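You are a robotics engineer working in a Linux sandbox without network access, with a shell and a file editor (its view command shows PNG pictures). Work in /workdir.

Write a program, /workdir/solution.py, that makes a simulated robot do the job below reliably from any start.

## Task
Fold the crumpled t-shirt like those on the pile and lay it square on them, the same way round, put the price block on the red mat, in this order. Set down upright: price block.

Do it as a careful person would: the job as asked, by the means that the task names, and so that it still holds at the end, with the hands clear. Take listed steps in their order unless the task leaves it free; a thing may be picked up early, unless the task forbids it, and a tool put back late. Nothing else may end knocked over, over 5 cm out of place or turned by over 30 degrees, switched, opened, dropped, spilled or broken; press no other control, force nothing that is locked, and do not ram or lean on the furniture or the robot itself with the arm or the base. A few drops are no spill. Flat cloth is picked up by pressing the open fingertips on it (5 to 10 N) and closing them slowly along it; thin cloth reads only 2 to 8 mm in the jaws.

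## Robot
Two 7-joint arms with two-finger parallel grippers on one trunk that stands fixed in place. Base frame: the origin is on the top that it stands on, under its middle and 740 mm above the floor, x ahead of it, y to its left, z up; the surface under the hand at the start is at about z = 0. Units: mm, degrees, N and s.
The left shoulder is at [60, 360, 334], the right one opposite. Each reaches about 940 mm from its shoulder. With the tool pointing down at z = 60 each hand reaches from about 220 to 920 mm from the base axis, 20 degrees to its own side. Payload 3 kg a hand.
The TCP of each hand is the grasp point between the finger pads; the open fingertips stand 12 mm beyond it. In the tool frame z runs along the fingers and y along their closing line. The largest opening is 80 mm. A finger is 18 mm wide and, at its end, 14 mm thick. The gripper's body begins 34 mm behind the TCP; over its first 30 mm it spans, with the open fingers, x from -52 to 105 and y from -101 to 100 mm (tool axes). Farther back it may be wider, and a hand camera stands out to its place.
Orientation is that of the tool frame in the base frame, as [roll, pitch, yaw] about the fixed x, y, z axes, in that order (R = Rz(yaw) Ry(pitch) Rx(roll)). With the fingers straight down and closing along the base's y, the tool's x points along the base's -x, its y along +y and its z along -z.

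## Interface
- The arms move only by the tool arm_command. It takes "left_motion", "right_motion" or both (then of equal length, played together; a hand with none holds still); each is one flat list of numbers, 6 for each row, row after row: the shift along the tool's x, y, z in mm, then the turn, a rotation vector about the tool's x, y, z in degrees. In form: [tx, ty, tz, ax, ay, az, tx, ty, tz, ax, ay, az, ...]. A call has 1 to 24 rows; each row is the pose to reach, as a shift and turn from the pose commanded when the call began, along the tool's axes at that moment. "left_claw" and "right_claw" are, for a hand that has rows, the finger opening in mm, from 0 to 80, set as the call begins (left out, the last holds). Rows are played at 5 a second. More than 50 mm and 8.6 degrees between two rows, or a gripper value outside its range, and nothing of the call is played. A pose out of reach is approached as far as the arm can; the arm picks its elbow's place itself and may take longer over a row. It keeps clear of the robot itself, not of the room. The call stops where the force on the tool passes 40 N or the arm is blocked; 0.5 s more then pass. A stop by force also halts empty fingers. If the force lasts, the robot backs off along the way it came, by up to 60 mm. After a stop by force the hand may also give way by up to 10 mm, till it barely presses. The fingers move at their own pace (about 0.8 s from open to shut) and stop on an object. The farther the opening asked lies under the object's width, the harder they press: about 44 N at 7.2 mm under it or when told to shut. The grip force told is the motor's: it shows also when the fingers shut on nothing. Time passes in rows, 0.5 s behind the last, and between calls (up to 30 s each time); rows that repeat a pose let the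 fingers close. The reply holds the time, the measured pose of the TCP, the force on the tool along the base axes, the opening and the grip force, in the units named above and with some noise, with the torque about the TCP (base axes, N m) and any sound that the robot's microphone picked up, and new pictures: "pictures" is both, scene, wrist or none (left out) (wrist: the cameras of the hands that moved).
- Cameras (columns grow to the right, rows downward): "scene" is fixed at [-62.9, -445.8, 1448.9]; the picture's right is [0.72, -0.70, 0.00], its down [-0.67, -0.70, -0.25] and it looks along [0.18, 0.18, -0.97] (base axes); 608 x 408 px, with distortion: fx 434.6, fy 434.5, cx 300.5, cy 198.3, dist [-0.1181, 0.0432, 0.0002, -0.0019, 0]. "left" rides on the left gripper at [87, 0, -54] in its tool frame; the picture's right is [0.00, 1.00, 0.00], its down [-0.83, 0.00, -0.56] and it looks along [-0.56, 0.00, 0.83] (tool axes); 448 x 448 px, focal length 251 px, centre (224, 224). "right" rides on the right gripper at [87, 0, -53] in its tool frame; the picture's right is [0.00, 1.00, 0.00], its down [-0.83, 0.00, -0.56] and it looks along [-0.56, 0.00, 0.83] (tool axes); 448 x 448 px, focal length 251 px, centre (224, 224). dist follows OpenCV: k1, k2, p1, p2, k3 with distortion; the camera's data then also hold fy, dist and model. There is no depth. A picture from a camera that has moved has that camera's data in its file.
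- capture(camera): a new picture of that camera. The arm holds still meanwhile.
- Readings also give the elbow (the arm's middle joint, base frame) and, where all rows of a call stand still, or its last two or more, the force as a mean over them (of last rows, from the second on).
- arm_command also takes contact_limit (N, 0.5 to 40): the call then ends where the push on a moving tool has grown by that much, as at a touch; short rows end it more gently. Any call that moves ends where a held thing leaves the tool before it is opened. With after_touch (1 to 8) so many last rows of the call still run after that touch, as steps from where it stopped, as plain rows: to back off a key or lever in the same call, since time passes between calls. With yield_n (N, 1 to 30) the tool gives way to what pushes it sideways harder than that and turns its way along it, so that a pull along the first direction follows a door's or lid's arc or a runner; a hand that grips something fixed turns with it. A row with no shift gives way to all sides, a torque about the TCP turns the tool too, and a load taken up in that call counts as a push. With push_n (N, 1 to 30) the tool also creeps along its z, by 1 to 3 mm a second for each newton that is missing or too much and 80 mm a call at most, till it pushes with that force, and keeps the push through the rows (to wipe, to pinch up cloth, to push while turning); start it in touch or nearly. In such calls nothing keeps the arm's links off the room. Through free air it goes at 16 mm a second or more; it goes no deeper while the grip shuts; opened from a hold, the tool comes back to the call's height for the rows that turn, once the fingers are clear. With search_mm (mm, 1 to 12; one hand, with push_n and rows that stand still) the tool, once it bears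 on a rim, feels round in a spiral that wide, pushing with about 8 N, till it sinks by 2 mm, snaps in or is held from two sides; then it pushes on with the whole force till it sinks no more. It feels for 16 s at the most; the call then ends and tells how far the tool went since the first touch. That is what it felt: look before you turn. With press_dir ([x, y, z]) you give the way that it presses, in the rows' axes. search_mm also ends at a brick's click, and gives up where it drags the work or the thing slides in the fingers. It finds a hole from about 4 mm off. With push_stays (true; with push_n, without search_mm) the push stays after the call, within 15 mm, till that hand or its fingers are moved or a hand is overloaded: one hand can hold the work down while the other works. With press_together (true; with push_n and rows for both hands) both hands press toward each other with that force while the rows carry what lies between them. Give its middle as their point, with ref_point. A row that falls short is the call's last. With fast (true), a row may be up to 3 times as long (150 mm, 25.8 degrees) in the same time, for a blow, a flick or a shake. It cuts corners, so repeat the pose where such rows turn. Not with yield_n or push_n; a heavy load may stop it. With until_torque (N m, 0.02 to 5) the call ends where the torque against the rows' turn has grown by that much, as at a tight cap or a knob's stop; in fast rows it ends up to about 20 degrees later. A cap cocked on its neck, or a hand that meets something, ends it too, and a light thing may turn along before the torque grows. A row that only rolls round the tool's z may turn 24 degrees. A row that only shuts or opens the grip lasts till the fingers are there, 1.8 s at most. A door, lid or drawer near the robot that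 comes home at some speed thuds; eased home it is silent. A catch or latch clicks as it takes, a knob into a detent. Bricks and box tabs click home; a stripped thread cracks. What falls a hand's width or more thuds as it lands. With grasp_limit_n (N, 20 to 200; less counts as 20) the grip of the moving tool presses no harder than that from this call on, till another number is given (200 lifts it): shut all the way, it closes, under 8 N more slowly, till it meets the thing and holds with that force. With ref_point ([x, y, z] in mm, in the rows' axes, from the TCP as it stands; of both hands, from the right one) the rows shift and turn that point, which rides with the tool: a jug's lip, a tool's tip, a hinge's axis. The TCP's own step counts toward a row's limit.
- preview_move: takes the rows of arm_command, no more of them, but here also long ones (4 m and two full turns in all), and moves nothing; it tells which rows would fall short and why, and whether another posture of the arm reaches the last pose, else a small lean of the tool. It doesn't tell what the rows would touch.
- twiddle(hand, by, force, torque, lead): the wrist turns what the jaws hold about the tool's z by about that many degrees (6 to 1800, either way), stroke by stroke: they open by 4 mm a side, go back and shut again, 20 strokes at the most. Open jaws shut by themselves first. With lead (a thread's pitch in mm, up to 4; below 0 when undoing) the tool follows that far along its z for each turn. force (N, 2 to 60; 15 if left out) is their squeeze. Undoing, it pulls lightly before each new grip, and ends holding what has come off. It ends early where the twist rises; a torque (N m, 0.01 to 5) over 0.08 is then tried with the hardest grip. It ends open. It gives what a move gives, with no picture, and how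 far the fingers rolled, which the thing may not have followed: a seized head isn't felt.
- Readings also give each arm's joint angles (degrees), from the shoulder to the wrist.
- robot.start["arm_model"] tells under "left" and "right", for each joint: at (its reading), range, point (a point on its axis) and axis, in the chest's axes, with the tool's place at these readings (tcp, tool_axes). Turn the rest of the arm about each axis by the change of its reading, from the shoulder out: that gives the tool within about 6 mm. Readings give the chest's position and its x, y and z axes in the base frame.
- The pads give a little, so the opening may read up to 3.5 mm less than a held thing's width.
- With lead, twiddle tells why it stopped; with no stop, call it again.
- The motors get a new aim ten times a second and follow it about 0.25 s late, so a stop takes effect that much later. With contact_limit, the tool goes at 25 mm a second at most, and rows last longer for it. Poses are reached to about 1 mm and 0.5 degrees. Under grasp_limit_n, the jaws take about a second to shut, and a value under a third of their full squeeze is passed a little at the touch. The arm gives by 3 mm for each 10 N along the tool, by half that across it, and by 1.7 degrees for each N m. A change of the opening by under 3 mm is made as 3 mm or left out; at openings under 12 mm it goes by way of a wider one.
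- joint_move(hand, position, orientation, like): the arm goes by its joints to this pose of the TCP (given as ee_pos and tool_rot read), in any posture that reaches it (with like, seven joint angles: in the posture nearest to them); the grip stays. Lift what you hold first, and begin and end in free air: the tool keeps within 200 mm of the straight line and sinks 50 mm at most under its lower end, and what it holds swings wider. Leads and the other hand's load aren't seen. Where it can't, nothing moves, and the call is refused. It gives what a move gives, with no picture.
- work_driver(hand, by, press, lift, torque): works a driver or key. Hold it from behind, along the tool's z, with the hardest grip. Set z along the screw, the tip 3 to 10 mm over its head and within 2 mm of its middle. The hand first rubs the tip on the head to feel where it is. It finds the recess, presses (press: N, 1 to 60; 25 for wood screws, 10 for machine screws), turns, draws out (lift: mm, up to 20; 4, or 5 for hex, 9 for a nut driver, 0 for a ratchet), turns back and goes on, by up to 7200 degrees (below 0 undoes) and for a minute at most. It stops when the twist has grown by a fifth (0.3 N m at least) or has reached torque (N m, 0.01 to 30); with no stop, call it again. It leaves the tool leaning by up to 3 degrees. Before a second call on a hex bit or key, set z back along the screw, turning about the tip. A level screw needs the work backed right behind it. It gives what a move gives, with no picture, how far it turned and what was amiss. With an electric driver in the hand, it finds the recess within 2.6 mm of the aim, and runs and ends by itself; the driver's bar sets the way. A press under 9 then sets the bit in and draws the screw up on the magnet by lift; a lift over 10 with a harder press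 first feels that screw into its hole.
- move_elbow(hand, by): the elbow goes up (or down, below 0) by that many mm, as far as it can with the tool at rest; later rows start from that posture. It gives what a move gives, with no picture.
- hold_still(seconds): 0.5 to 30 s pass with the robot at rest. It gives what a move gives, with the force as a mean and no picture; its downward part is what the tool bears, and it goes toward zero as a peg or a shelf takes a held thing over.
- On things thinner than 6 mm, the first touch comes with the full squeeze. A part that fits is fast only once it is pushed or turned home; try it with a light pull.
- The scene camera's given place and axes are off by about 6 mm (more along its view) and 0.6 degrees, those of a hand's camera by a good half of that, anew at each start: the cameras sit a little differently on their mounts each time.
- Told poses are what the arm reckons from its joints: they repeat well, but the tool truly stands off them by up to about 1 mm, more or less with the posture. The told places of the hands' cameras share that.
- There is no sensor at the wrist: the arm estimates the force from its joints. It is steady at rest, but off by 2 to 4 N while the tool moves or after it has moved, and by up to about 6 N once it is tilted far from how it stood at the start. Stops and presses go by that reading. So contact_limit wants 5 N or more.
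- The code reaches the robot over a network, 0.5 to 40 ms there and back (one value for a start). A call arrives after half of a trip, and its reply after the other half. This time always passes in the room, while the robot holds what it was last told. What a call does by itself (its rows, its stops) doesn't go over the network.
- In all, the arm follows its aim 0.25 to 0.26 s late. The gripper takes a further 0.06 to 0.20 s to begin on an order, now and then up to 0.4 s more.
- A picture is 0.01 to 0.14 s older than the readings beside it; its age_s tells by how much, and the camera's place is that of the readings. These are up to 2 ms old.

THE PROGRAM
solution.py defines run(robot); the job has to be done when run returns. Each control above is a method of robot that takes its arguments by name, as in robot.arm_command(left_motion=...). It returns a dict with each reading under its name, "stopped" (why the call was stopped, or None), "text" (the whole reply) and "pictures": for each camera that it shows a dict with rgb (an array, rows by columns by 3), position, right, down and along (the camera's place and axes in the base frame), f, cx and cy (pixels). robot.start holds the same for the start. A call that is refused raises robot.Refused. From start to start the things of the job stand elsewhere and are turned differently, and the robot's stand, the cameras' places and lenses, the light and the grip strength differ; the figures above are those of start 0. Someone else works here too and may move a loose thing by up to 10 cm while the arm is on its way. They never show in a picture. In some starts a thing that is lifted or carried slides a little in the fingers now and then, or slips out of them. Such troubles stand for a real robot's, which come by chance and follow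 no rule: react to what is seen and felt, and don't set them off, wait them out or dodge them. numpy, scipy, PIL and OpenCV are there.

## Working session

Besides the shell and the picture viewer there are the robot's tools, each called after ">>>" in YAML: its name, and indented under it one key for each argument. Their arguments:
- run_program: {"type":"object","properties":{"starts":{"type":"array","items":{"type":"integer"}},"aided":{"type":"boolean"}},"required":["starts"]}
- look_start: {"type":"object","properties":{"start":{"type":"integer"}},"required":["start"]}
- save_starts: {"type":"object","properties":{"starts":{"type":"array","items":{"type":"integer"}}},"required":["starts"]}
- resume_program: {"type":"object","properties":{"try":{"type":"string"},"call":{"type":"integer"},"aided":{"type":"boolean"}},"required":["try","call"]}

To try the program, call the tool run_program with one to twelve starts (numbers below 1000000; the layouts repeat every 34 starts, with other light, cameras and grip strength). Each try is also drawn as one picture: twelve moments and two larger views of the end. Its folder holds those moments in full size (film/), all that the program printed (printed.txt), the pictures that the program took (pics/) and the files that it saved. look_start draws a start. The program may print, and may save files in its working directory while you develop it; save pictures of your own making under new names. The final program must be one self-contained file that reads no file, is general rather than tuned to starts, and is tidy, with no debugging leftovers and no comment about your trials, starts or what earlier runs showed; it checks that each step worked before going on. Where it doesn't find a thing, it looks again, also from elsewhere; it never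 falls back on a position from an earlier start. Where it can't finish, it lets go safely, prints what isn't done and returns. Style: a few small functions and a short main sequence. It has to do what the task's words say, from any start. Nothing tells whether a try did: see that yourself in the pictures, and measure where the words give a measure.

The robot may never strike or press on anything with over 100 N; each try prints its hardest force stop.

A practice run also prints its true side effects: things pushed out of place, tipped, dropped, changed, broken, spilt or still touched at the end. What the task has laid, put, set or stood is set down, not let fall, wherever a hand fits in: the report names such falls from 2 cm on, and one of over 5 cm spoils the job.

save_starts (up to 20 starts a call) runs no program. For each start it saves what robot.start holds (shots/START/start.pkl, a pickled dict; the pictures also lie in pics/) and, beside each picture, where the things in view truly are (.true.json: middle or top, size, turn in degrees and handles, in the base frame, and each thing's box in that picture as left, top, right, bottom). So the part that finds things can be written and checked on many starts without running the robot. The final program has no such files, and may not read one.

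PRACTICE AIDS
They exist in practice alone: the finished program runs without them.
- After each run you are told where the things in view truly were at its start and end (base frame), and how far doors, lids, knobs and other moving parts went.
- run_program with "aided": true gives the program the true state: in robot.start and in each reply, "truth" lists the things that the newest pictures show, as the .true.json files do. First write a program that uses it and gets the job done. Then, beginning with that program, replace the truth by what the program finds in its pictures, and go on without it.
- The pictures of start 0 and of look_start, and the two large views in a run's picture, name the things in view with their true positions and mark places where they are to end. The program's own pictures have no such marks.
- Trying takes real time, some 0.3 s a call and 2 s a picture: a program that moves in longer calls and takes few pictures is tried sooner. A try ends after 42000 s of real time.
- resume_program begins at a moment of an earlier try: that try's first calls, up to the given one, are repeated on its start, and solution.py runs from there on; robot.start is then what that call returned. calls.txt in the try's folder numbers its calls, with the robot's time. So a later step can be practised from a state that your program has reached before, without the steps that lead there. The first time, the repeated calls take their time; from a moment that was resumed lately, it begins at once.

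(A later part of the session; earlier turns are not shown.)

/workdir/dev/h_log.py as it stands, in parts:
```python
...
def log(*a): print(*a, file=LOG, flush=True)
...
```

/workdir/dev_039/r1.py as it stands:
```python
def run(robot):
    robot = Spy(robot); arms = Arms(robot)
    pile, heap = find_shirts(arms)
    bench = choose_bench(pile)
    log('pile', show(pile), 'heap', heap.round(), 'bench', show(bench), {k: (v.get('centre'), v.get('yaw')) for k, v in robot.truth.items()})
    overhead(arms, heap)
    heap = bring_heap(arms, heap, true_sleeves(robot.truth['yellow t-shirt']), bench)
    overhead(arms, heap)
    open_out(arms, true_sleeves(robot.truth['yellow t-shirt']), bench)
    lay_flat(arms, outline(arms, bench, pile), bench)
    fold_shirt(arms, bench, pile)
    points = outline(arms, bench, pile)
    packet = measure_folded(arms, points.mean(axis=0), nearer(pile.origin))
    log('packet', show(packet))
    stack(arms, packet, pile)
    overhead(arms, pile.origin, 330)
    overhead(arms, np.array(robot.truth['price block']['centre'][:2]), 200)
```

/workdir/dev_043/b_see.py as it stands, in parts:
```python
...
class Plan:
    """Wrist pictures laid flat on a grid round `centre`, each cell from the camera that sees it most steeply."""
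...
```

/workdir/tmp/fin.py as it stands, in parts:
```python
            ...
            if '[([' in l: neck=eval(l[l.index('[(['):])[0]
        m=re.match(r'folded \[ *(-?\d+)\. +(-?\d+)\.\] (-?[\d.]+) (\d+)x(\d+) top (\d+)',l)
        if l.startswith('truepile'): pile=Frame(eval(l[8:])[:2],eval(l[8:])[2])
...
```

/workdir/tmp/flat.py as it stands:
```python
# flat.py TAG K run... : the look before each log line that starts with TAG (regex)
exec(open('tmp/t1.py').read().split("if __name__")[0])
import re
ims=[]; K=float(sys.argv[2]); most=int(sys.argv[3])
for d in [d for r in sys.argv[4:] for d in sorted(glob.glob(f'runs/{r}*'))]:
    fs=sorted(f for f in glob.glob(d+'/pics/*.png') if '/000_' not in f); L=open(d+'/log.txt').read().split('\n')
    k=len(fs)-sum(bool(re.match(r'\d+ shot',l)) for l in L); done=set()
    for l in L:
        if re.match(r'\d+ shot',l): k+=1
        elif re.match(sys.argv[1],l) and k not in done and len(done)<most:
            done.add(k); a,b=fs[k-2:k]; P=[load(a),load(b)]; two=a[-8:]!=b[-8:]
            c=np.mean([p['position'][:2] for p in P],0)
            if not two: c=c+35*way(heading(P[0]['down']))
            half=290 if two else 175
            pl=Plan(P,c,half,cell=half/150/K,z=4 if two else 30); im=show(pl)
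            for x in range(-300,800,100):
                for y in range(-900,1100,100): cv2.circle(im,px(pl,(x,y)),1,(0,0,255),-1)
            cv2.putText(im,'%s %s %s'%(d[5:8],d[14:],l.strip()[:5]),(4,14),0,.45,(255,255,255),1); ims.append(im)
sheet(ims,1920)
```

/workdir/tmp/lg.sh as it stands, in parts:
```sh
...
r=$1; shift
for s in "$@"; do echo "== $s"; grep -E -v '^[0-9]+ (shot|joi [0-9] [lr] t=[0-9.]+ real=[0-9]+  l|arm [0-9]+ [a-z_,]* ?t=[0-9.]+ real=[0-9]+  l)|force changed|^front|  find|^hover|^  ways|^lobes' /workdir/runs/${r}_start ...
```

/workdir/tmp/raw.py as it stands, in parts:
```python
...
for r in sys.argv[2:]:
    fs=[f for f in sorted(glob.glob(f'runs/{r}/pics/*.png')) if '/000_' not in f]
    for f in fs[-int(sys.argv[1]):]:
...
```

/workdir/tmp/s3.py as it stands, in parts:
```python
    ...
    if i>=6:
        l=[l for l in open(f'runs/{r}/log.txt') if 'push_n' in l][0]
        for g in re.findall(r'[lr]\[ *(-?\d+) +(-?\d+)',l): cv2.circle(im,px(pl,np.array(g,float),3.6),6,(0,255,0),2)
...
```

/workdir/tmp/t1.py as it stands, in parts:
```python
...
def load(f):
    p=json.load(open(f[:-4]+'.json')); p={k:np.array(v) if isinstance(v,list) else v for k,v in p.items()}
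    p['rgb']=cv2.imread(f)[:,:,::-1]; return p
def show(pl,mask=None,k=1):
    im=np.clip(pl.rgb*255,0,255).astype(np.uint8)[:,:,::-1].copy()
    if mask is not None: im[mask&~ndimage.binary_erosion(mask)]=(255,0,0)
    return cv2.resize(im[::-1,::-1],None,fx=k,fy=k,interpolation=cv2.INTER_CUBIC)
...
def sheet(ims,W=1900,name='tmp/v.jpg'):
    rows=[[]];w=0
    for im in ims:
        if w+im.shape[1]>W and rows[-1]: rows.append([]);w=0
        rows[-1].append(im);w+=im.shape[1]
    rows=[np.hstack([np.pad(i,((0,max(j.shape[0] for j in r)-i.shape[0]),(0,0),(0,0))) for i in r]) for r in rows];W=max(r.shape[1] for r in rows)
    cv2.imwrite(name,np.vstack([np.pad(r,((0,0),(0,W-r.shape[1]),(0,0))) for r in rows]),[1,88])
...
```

```bash
cd /workdir; python3 tmp/lay.py | grep -v ' A '; cat tmp/t1.py | head -30; ls runs/038_start1 runs/043_start2; tail -30 runs/038_start1/log.txt | cut -c1-200 | grep -v shot; python3 - <<'E'
import pickle
s=pickle.load(open('shots/2/start.pkl','rb'))
print([ (j['range']) for j in s['arm_model']['left']['joints']] if 'joints' in s['arm_model']['left'] else s['arm_model']['left'])
E
```

```text
2 B 471 pile (61, 572, 167) block (382, 768, 27) mat (375, 575, 90) heap (143, 95)
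5 B 469 pile (158, 601, -157) block (390, 743, -70) mat (375, 575, 90) heap (196, 23)
7 B 471 pile (145, 568, 162) block (374, 684, -89) mat (375, 575, 90) heap (161, 88)
17 B 470 pile (177, 593, 148) block (326, 787, 147) mat (375, 575, 90) heap (266, 122)
20 B 373 pile (43, 563, 172) block (273, 655, 165) mat (275, 525, 90) heap (121, 106)
21 B 520 pile (185, 596, -174) block (392, 667, -30) mat (425, 525, 90) heap (286, -9)
24 B 469 pile (148, 555, 178) block (386, 724, 60) mat (375, 575, 90) heap (170, 127)
27 B 419 pile (127, 640, -169) block (345, 818, -127) mat (325, 575, 90) heap (168, 60)
28 B 470 pile (170, 565, 156) block (407, 815, 102) mat (375, 575, 90) heap (185, 102)
31 B 470 pile (68, 590, -167) block (352, 732, -16) mat (375, 575, 90) heap (182, 112)
32 B 469 pile (186, 603, -158) block (401, 729, 59) mat (375, 575, 90) heap (263, 155)
33 B 519 pile (204, 548, -159) block (331, 747, 28) mat (425, 525, 90) heap (303, 66)
9 C 517 pile (227, 90, 157) block (453, 296, 5) mat (425, 125, 90) heap (288, -385)
10 C 520 - block (416, 347, -55) mat (425, 225, 90) heap (282, -309)
12 C 521 pile (273, 151, 173) block (436, 358, -60) mat (425, 225, 90) heap (315, -203)
23 C 520 - block (456, 343, 89) mat (425, 225, 90) heap (302, -274)
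25 C 520 - block (368, 365, -135) mat (425, 225, 90) heap (299, -268)
import sys,json,glob
exec(open('dev/a_geo.py').read()); exec(open('dev/b_see.py').read())
def load(f):
    p=json.load(open(f[:-4]+'.json')); p={k:np.array(v) if isinstance(v,list) else v for k,v in p.items()}
    p['rgb']=cv2.imread(f)[:,:,::-1]; return p
def show(pl,mask=None,k=1):
    im=np.clip(pl.rgb*255,0,255).astype(np.uint8)[:,:,::-1].copy()
    if mask is not None: im[mask&~ndimage.binary_erosion(mask)]=(255,0,0)
    return cv2.resize(im[::-1,::-1],None,fx=k,fy=k,interpolation=cv2.INTER_CUBIC)
def px(pl,p,k=1): return (int(((pl.xy[-1,-1,1]-p[1])/pl.cell+.5)*k),int(((pl.xy[-1,-1,0]-p[0])/pl.cell+.5)*k))
def sheet(ims,W=1900,name='tmp/v.jpg'):
    rows=[[]];w=0
    for im in ims:
        if w+im.shape[1]>W and rows[-1]: rows.append([]);w=0
        rows[-1].append(im);w+=im.shape[1]
    rows=[np.hstack([np.pad(i,((0,max(j.shape[0] for j in r)-i.shape[0]),(0,0),(0,0))) for i in r]) for r in rows];W=max(r.shape[1] for r in rows)
    cv2.imwrite(name,np.vstack([np.pad(r,((0,0),(0,W-r.shape[1]),(0,0))) for r in rows]),[1,88])
if __name__=='__main__':
  import time
  for f,d in (('011_start13/pics/021_left',80),('011_start14/pics/021_left',80),('011_start19/pics/021_left',80),('009_start14/pics/062_left',230),('009_start14/pics/079_left',230)):
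    t=time.time(); pl=Plan([load('runs/'+f+'.png')],(400,0),350); m=pl.blobs(pl.cloth(),5000)[0]
    fr,w,fill=hem_frame(pl.xy[m],180,d,2); print(fr.origin.round(),fr.angle,round(w),round(fill,3),round(time.time()-t,2))
runs/038_start1:
calls.txt
film
film.png
log.txt
pics
printed.txt
solution.py

runs/043_start2:
calls.txt
film
film.png
log.txt
pics
printed.txt
solution.py
  ways [(('r', (90,)), 12, 0), (('l', (-90,)), 12, 0), (('l', (90,)), 75, 24)]
1 joi 0 r t=206.7 real=5  l(330 640 480) F1 o79.9 j-37,0,134,-11 r(514 -4 124) F2 o79.9 j22,2,121,-1
3 arm 4  t=208.2 real=17  l(330 640 480) F1 o79.9 j-37,0,134,-11 r(513 -5 23) F4 o79.9 j35,0,119,-1
4 arm 8 push_n t=210.4 real=51  l(330 640 480) F1 o79.9 j-37,0,134,-11 r(513 -3 17) F10 o79.9 j36,1,119,-1
5 arm 20 push_n t=214.9 real=135  l(330 640 480) F1 o79.9 j-37,0,134,-11 r(385 -164 17) F12 o79.9 j22,-14,153,47
6 arm 3  t=216.0 real=149  l(330 640 480) F1 o79.9 j-37,0,134,-11 r(383 -165 94) F0 o79.9 j4,-46,160,11
stage [ 383. -165.] -146.3
7 joi 0 r t=218.3 real=155  l(330 640 480) F1 o79.9 j-37,0,134,-11 r(421 -202 330) F3 o79.9 j-17,-3,135,3
9 joi 0 r t=220.1 real=158  l(330 640 480) F0 o79.9 j-37,0,134,-11 r(414 -123 330) F3 o79.9 j-12,-5,130,6
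folded [ 384. -168.] -143.6 232x198 top 24
draw 37 347 78 69
  ways [(('r', (90,)), 36, 13), (('r', (-90,)), 36, 13), (('l', (90,)), 98, 74)]
11 joi 0 r t=227.3 real=170  l(330 640 480) F0 o79.9 j-37,0,134,-11 r(353 -276 122) F3 o79.9 j-10,-6,166,20
13 arm 5  t=228.8 real=179  l(330 640 480) F0 o79.9 j-37,0,135,-11 r(352 -276 22) F4 o69.0 j14,3,161,61
14 arm 5 push_n t=230.3 real=205  l(330 640 480) F0 o79.9 j-37,0,134,-11 r(352 -275 20) F7 o69.0 j15,4,161,62
15 arm 5  t=232.4 real=239  l(330 640 480) F0 o79.9 j-37,0,134,-11 r(362 -241 20) F10 o5.0 j16,5,158,61
16 arm 18  t=236.9 real=327  l(330 640 480) F2 o79.9 j-37,0,134,-11 r(259 -581 66) F6 o4.6 j9,-72,166,-11
17 arm 7  t=239.2 real=377  l(330 640 480) F1 o79.9 j-37,0,134,-11 r(253 -599 93) F0 o27.1 j12,-102,167,-15
18 arm 5  t=240.9 real=390  l(330 640 480) F1 o79.9 j-37,0,134,-11 r(253 -599 173) F3 o79.9 j29,-129,166,4
19 joi 0 r t=246.7 real=399  l(330 640 480) F1 o79.9 j-37,0,135,-11 r(282 -553 330) F0 o79.9 j-35,-1,150,0
21 joi 0 r t=247.8 real=402  l(330 640 480) F1 o79.9 j-37,0,134,-11 r(340 -497 330) F1 o79.9 j-32,-3,148,3
folded [ 278. -485.] -143.0 241x218 top 58
23 joi 0 r t=252.8 real=410  l(330 640 480) F1 o79.9 j-37,0,135,-11 r(330 -640 480) F1 o79.9 j-37,0,135,-11
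{'at': [-88.56, -17.34, -0.25, 147.32, -0.1, 50.01, -88.73], 'range': [[-164.0, 164.0], [-99.0, 99.0], [-164.0, 164.0], [6.0, 174.0], [-164.0, 164.0], [-33.0, 179.0], [-209.0, 119.0]], 'point': [[60.0, 360.0, 0.0], [60.0, 360.0, 0.0], [57.6, 265.9, 301.7], [59.3, 344.6, 326.3], [66.8, 691.8, 142.8], [66.8, 691.8, 142.8], [68.8, 779.8, 35.8]], 'axis': [[0.0, 0.0, -1.0], [-0.9997, 0.0252, 0.0], [0.0075, 0.2979, -0.9546], [-0.9998, 0.0211, -0.0013], [-0.017, -0.7661, 0.6425], [-0.9998, 0.0222, 0.0001], [0.0001, -0.0003, 1.0]], 'slides': [False, False, False, False, False, False, False], 'tcp': [68.7, 779.8, -64.2], 'tool_axes': [[-1.0, 0.0, 0.0001], [0.0, 1.0, 0.0003], [-0.0001, 0.0003, -1.0]]}
```

```bash
cd /workdir; python3 - <<'E'
exec(open('tmp/t1.py').read().split("if __name__")[0])
ims=[]
for r in ('034_start1','036_start1','038_start1','043_start2'):
    import re
    L=open(f'runs/{r}/log.txt').read().split('\n'); fs=sorted(f for f in glob.glob(f'runs/{r}/pics/*.png') if '/000_' not in f)
    k=len(fs)-sum(bool(re.match(r'\d+ shot',l)) for l in L); last=None; drawn=0
    for l in L:
        if re.match(r'\d+ shot',l): k+=1
        m=re.match(r'folded \[ *(-?\d+)\. +(-?\d+)\.\]',l)
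        if l.startswith('draw'): drawn=l; todo=[last]
        if m:
            last=(k,np.array(m.groups(),float))
            if drawn:
                for kk,c in todo+[last]:
                    im=show(Plan([load(f) for f in fs[kk-2:kk]],c,180,cell=1.5,z=35)); cv2.putText(im,r+drawn[4:9],(4,14),0,.45,(255,255,255),1); ims.append(im)
                drawn=0
sheet(ims,1920)
E
```

```text
(no output)
```

View /workdir/tmp/v.jpg

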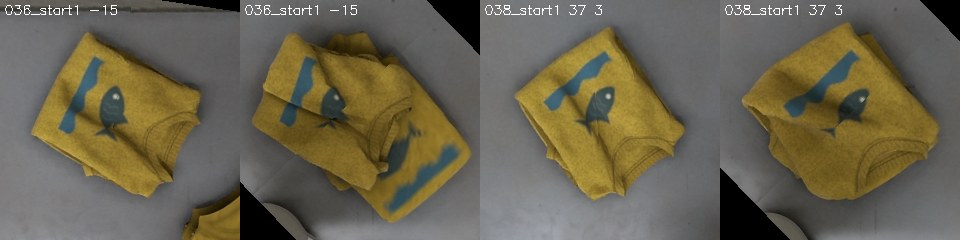

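```bash
cd /workdir; grep -v shot runs/045_start12/log.txt | sed -n '14,48p' | sed -E 's/ real=[0-9]+//' | cut -c1-230; cat dev/r1.py; cat dev/kin.py | head -40
```

```text
site 521.0 [ 319. -204.] [ 180. -225.] 0.0 [[436.0, 355.0]] {'left': [-1.6, -0.5, -6.6], 'right': [0.4, -1.1, -1.3]}
16 joi 0 l t=29.1  l(330 640 480) F0 o79.9 j-37,0,134,-11 r(330 -640 480) F0 o79.9 j-37,0,135,-11
17 joi 0 r t=33.2  l(330 640 480) F0 o79.9 j-37,0,134,-11 r(352 -245 290) F1 o79.9 j-29,-2,152,4
19 joi 0 r t=34.3  l(330 640 480) F1 o79.9 j-37,0,134,-11 r(353 -164 290) F0 o79.9 j-23,-3,147,7
lobes [ 318. -205.] [([229.0, -134.0], 1268, 15.0), ([356.0, -310.0], 592, 12.0), ([355.0, -108.0], 668, 22.5), ([408.0, -231.0], 360, 30.0), ([406.0, -161.0], 468, 55.5)]
  ways [(('l', (-90,)), 12, 0), (('l', (90,)), 30, 8), (('r', (90,)), 43, 12)]
21 joi 0 r t=39.6  l(330 640 480) F1 o79.9 j-37,0,134,-11 r(330 -640 480) F1 o79.9 j-37,0,134,-11
22 joi 0 l t=44.3  l(318 -205 130) F0 o79.9 j27,0,111,0 r(330 -640 480) F0 o79.9 j-37,0,135,-11
24 arm 4  t=45.6  l(318 -206 31) F5 o79.9 j39,1,109,-1 r(330 -640 480) F0 o79.9 j-37,0,135,-11
25 arm 1  t=48.6  l(318 -206 31) F4 o18.9 j39,1,109,0 r(330 -640 480) F0 o79.9 j-37,0,135,-11
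26 arm 3  t=49.7  l(308 -288 35) F2 o18.6 j49,1,90,-2 r(330 -640 480) F0 o79.9 j-37,0,135,-11
27 arm 5  t=51.8  l(307 -288 60) F0 o79.9 j46,1,91,-2 r(330 -640 480) F0 o79.9 j-37,0,135,-11
28 arm 5  t=53.6  l(309 -288 139) F1 o79.9 j38,10,92,-9 r(330 -640 480) F0 o79.9 j-37,0,135,-11
29 joi 0 l t=57.3  l(330 640 480) F1 o79.9 j-37,0,135,-11 r(330 -640 480) F0 o79.9 j-37,0,135,-11
30 joi 0 r t=61.3  l(330 640 480) F1 o79.9 j-37,0,135,-11 r(332 -336 290) F-1 o79.9 j-38,-3,158,2
32 joi 0 r t=62.6  l(330 640 480) F1 o79.9 j-37,0,135,-11 r(350 -257 290) F0 o79.9 j-32,-2,154,6
lobes [ 300. -284.] [([228.0, -194.0], 1812, 19.5), ([323.0, -394.0], 924, 15.0), ([350.0, -189.0], 652, 19.5), ([393.0, -255.0], 452, 40.5)]
  ways [(('l', (-90, 90)), 73, 27), (('l', (-90, -90)), 76, 25), (('l', (90, 90)), 118, 41)]
34 joi 0 r t=68.8  l(330 640 480) F1 o79.9 j-37,0,135,-11 r(330 -640 480) F-1 o79.9 j-37,0,135,-11
35 joi 0 l t=72.5  l(350 -185 120) F1 o79.9 j28,2,112,-1 r(330 -640 480) F0 o79.9 j-37,0,135,-11
36 joi 0 r t=74.6  l(351 -185 120) F1 o79.9 j28,2,112,-1 r(322 -398 120) F0 o79.9 j-4,-19,164,44
38 arm 11  t=77.3  l(350 -185 14) F1 o59.9 j41,2,109,-2 r(322 -398 16) F8 o59.9 j14,-6,163,86
39 arm 3  t=78.9  l(351 -186 14) F2 o3.8 j41,1,109,-3 r(322 -398 17) F4 o3.0 j13,-6,163,86
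40 arm 14  t=84.1 STOP row 14 (right hand): the arm was blocked (forearm on something outside l(221 -57 330) F1 o3.8 j-17,5,137,2 r(218 -526 326) F-1 o2.7 j-56,-20,161,-8
     ['the right forearm leant on something, up to 77 N', 'hardest press of base, trunk or arm so far: 76 N']
FAILED open_out an arm did not get there: stopped in row 14 (right hand): the arm was blocked (forearm on something outside); the commanded pose is now the measured one
41 arm 7  t=86.1  l(221 -57 140) F1 o3.8 j3,7,147,0 r(218 -526 140) F0 o2.7 j-17,-43,165,3
     ['hardest press of base, trunk or arm so far: 76 N']
42 arm 4 contact_limit t=91.4  l(222 -57 20) F2 o3.8 j24,3,144,-7 r(218 -526 20) F0 o2.4 j14,-31,167,32
     ['hardest press of base, trunk or arm so far: 76 N']
43 arm 1  t=92.9  l(222 -57 20) F2 o79.7 j24,3,144,-7 r(218 -527 24) F24 o78.8 j12,-31,167,32
     ['hardest press of base, trunk or arm so far: 76 N']
44 arm 3  t=94.1  l(222 -57 120) F0 o79.7 j6,9,147,-2 r(220 -527 119) F-2 o79.4 j-11,-45,164,0
     ['hardest press of base, trunk or arm so far: 76 N']
45 joi 0 r t=96.2  l(222 -57 120) F1 o79.7 j7,9,147,-2 r(380 -375 401) F-1 o79.4 j-44,2,148,-6
MOUNTS = {'left': [2.5, 2.7, 0.9], 'right': [0.8, -0.7, -1.3]}
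def run(robot):
    robot = Spy(robot); arms = Arms(robot)
    pile = Frame((287, -502), 33.0); top = 34
    packet = measure_folded(arms, np.array([505., 0]))
    half = np.array([packet.length, packet.width]) / 2
    corner = (half - 32) * [-1, -1]
    pull = heading(corner); out = way(pull)
    width = (half / abs(out)).min() - norm(corner) + 18
    def at(frame, d, z, tilt=0): return point(frame.at(*(corner + d * out)), z, frame.angle + pull + 180, tilt)
    up = [at(packet, *p) for p in ((width / 2, 22, 8), (0, 40), (-25, 110), (-90, 200), (-160, 275), (-160, 325))]
    down = [at(pile, d, top + z) for d, z in ((-250, 290), (-245, 250), (-195, 222), (-120, 170), (-50, 108), (-10, 62), (0, 50), (14, 35), (34, 37))]
    stations = arms.start_on(ways_along([up + down]))
    pinch(arms, stations[0], width, way(up[0][3]) * width / 2)
    arms.move(stations[1:6], 25)
    log('hang', stations[5]['right'].round() if 'right' in stations[5] else stations[5])
    c = up[-1][:2]
    try:
        arms.reach('left', leaned({'left': np.r_[c + [0, 330], 260, -90, 0, -40]})['left']); arms.shots(['left'])
        arms.reach('left', rest('left'))
    except Exception as e: log(e)
    arms.move(stations[6:9], 30)
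    robot.capture(camera='scene')
    arms.move(stations[9:-1], 25)
    release(arms, stations[0], 18, stations[-1:])
    measure_folded(arms, pile.origin)
import numpy as np
from scipy.spatial.transform import Rotation as Rot

class Chain:
    def __init__(s, start, hand):
        m = start['arm_model'][hand]
        o = np.array(start['chest position'], float)
        s.at = np.radians(m['at']); s.lo, s.hi = np.radians(m['range']).T
        s.point = np.array(m['point']) + o
        s.axis = np.array(m['axis']); s.axis /= np.linalg.norm(s.axis, axis=1)[:, None]
        s.tcp = np.array(m['tcp']) + o
        s.tool = Rot.from_matrix(np.array(m['tool_axes']).T).as_matrix()
        s.K = [np.cross(np.eye(3), a) for a in s.axis]
    def fk(s, q):
        R = np.eye(3); t = np.zeros(3); pts = []; axs = []
        for i in range(7):
            pts.append(R @ s.point[i] + t); axs.append(R @ s.axis[i])
            d = q[i] - s.at[i]
            Q = np.eye(3) + np.sin(d) * s.K[i] + (1 - np.cos(d)) * s.K[i] @ s.K[i]
            t = t + R @ (s.point[i] - Q @ s.point[i]); R = R @ Q
        return R @ s.tcp + t, R @ s.tool, np.array(pts), np.array(axs)
    def ik(s, p, rot, q0=None):
        Rt = rot.as_matrix(); best = None
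        d = np.array(p) - s.point[0]; head = np.arctan2(d[1], d[0]) * s.axis[0][2]
        seeds = [q0] if q0 is not None else [np.array([head, 0.2, 0, 1.9, 0, 1.0, a]) for a in (-2.6, -0.8, 1.0)]
        for q in seeds:
            q = np.array(q, float)
            for it in range(60):
                x, R, pts, axs = s.fk(q)
                e = np.r_[(p - x) / 300, Rot.from_matrix(Rt @ R.T).as_rotvec()]
                J = np.vstack([np.cross(axs, x - pts).T / 300, axs.T])
                Ji = J.T @ np.linalg.inv(J @ J.T + 2e-3 * np.eye(6))
                pull = np.zeros(7); pull[2] = -0.3 * q[2] * (it < 45)
                dq = Ji @ e + (np.eye(7) - Ji @ J) @ pull
                q = np.clip(q + dq * min(1, 0.4 / (np.abs(dq).max() + 1e-9)), s.lo + 0.05, s.hi - 0.05)
            err = np.linalg.norm(e) * 300
            if best is None or err < best[0] - 0.5: best = (err, q)
        return best
```

```bash
cd /workdir; python3 tmp/flat.py '^(hem|flat)' 1 3 045_start12 045_start9 045_start27 043_start27 043_start9 043_start12 043_start20; ls runs | grep -E '^04[0-3]' | tr '\n' ' '
```

```text
040_start9 041_start9 042_start17 042_start2 042_start24 042_start27 042_start31 042_start32 042_start33 042_start5 042_start6 042_start7 043_start12 043_start2 043_start24 043_start27 043_start33 043_start5 043_start7 043_start9 
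```

View /workdir/tmp/v.jpg

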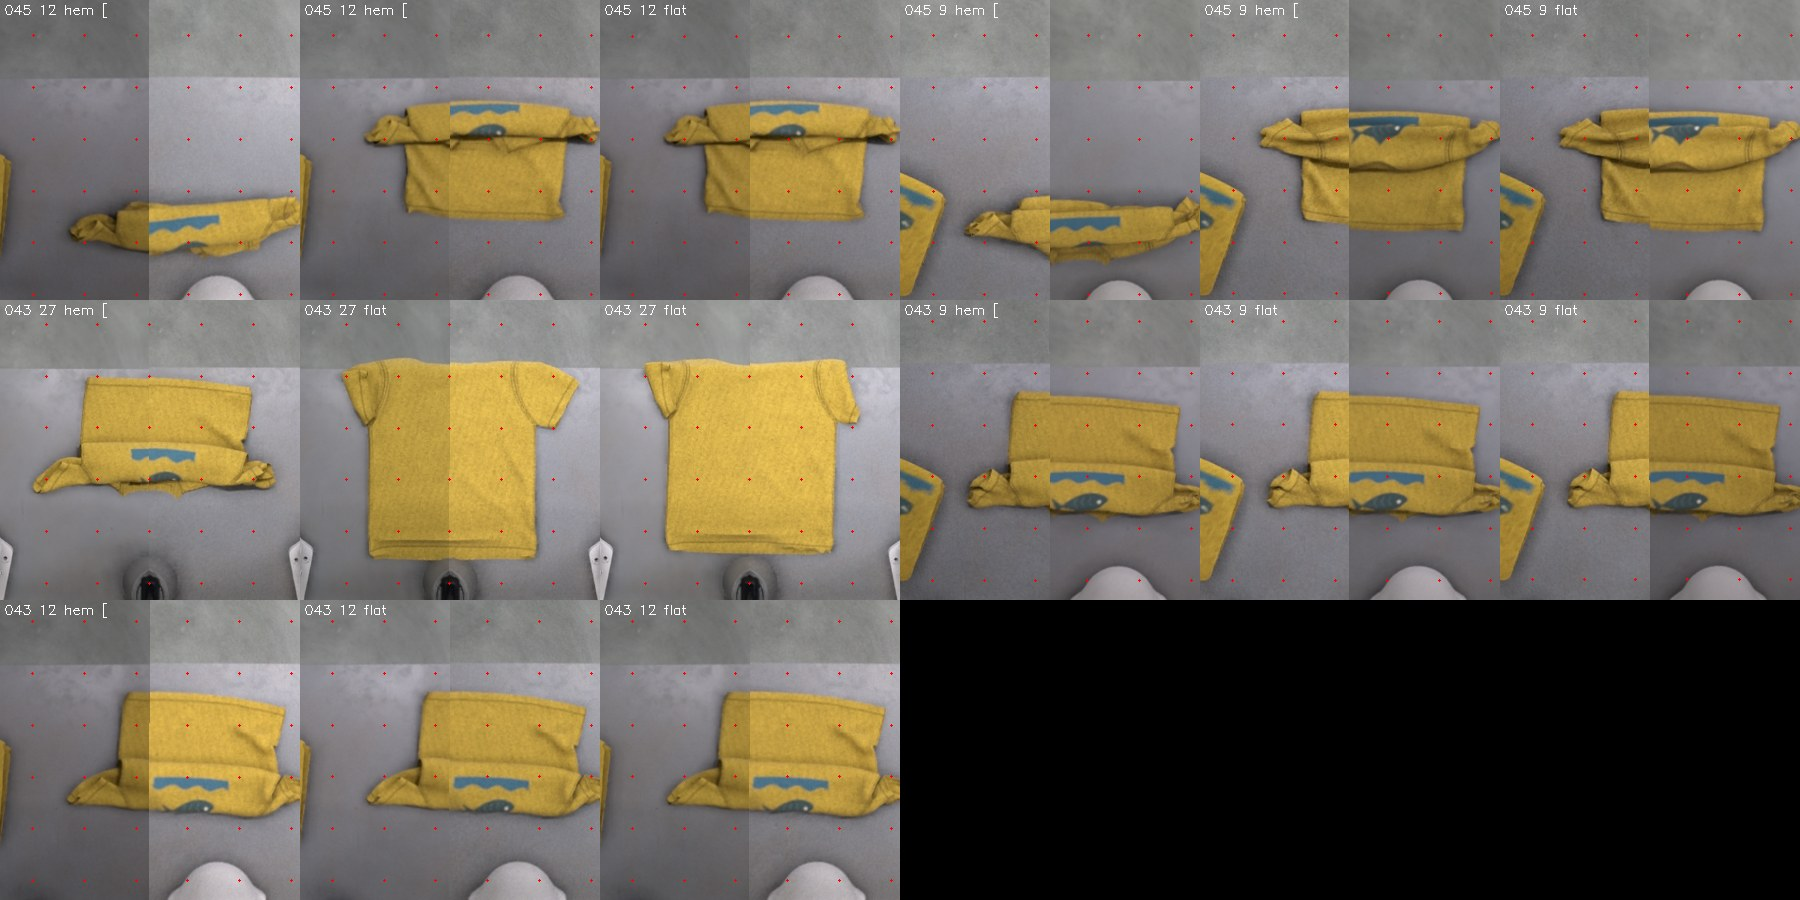

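```bash
cd /workdir; python3 tmp/flat.py '^(  grip|place|strip|stage False)' 1 6 045_start24 045_start7 045_start6; grep -E '^(  grip|place|strip|flat)' runs/045_start24/log.txt
```

```text
flat [69.  2.] 0.5 319 0.989 432.0
  grip 42 135 85
  grip 344 175 85
  grip 42 -97 -46
  grip 284 -160 -46
place [273.   5.] -1.5 188 [273.   5.] 76.5 22
strip [ 224. -198.] 77.5 187 0.944 444.0 420 38 82
strip [ 224. -198.] 77.5 187 0.944 444.0 433 38 -62
```

View /workdir/tmp/v.jpg

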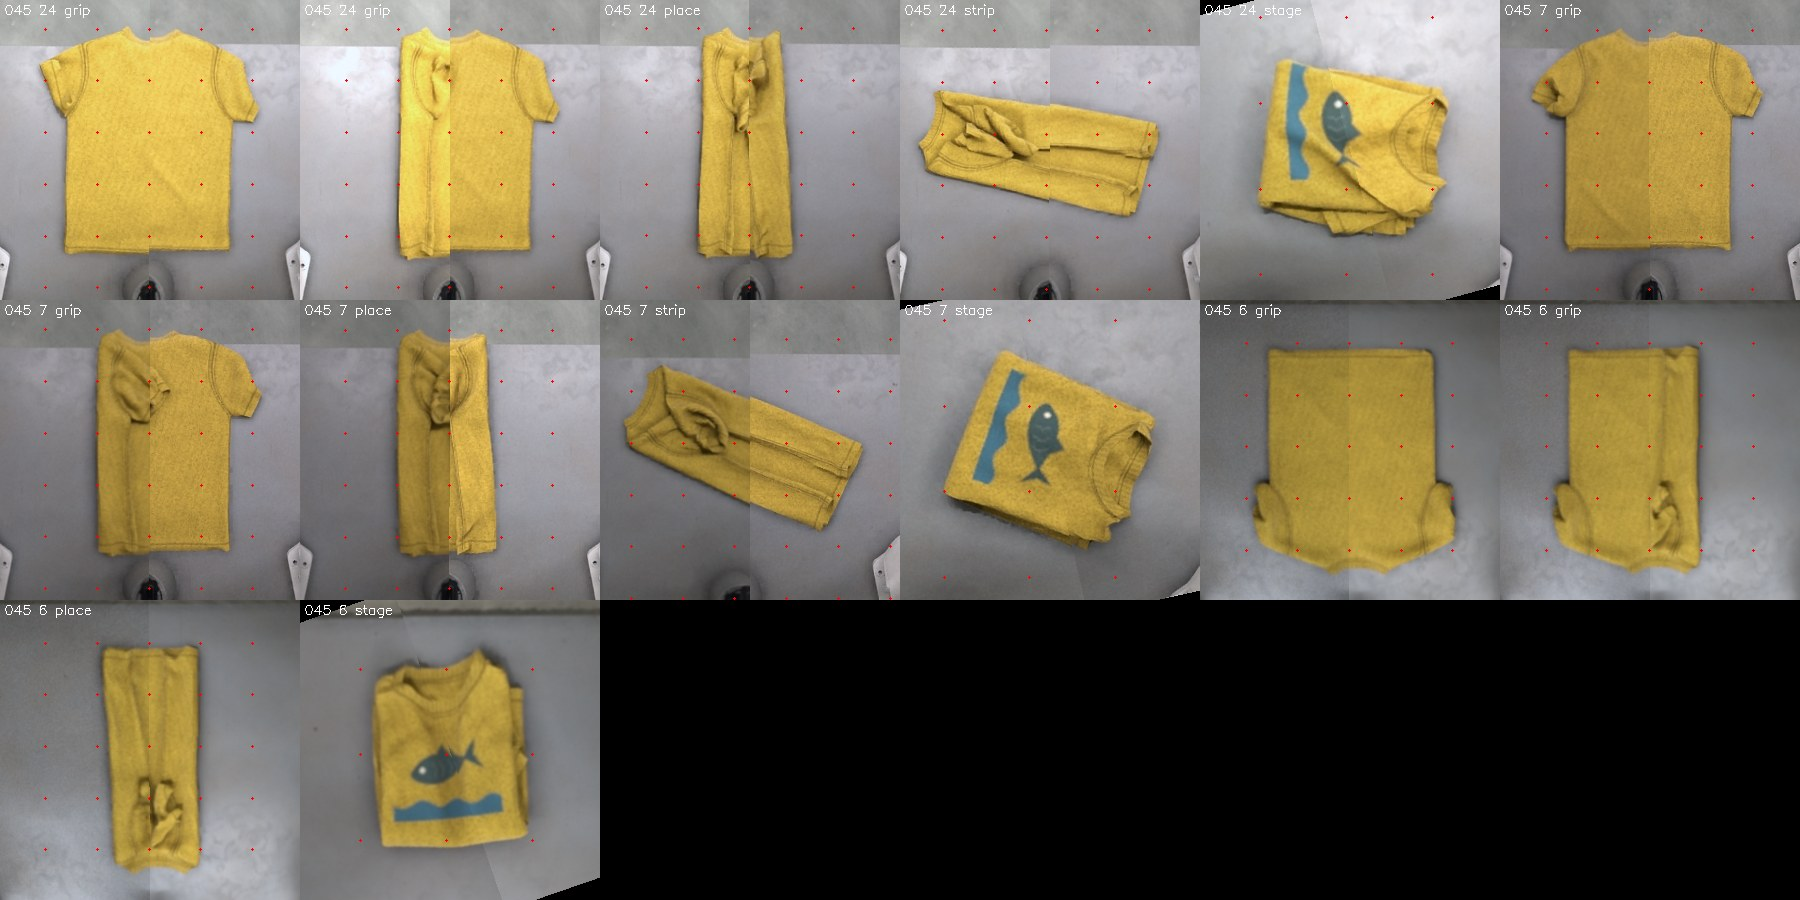

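```bash
cd /workdir; python3 tmp/fin.py 033 039 042_start6 035; grep -h -E '^(folded|draw|truepile)' runs/039_start1/log.txt runs/039_start4/log.txt runs/042_start6/log.txt runs/045_start19/log.txt runs/045_start33/log.txt runs/045_start5/log.txt| cut -c1-80; grep -A14 '^draw' runs/045_start6/log.txt | grep arm | sed -E 's/ real=[0-9]+//' | cut -c1-150; diff <(grep -A22 'def draw_onto\|def pull_onto\|def tow' dev_039/c_steps.py) /dev/null | cut -c1-190
```

```text
folded [ 287. -501.] 33.7 227x187 top 32
folded [ 287. -501.] 33.7 226x187 top 33
folded [498.  -0.] 3.7 220x184 top 26
folded [ 377. -140.] 31.0 226x186 top 18
draw -135 372 86 63
folded [ 279. -493.] 37.2 223x192 top 63
folded [ 246. -614.] 21.5 225x186 top 36
folded [ 246. -614.] 21.8 224x185 top 36
folded [491.  -0.] 0.0 212x182 top 27
folded [ 406. -281.] 22.2 215x185 top 24
draw -138 369 90 66
folded [ 246. -609.] 22.4 216x194 top 66
folded [ 242. -488.] 4.9 224x189 top 34
folded [ 242. -488.] 4.9 222x190 top 34
folded [496.  -7.] 1.5 218x188 top 26
folded [ 491. -210.] 4.1 219x189 top 24
draw -136 374 90 64
folded [ 235. -480.] 8.1 220x195 top 63
truepile (349.0, -563.0, -19.0)
folded [ 347. -563.] -18.4 225x185 top 33
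folded [ 347. -562.] -19.1 225x185 top 33
folded [497.  -6.] 3.4 209x179 top 28
folded [ 523. -327.] -18.4 214x183 top 26
draw -108 [ -7. -59.] 52
truepile (348.0, -565.0, -19.0)
folded [ 349. -562.] -27.4 223x193 top 66
truepile (204.0, 548.0, -159.0)
folded [206. 547.] -158.7 225x185 top 34
folded [207. 547.] -158.7 225x185 top 36
folded [ 264. -112.] -112.6 230x190 top 24
folded [327. 274.] -156.8 227x193 top 22
draw -87 [ 15. -65.] 50
folded [203. 544.] -158.2 217x205 top 64
truepile (158.0, 601.0, -157.0)
folded [158. 598.] -157.5 225x186 top 34
folded [158. 599.] -157.4 225x186 top 34
folded [ 249. -124.] -114.5 214x180 top 26
folded [297. 348.] -158.5 220x179 top 26
draw -84 [ 18. -57.] 50
truepile (154.0, 608.0, -156.0)
folded [154. 601.] -158.6 213x196 top 64
118 arm 10  t=223.4  l(330 640 480) F-1 o79.4 j-37,0,134,-11 r(449 -306 21) F2 o70.0 j21,14,152,48
119 arm 5  t=224.9  l(330 640 480) F-1 o79.4 j-37,0,134,-11 r(474 -283 22) F1 o7.7 j22,10,148,44
120 arm 21  t=229.7  l(330 639 480) F-1 o79.4 j-37,0,134,-11 r(168 -566 73) F-1 o7.7 j0,-52,165,-6
121 arm 7  t=231.8  l(330 640 480) F-1 o79.4 j-37,0,134,-11 r(153 -579 100) F-2 o33.6 j-9,-54,165,-19
122 arm 5  t=233.4  l(330 640 480) F-1 o79.4 j-37,0,134,-11 r(154 -580 180) F-4 o80.1 j-29,-46,163,-25
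```

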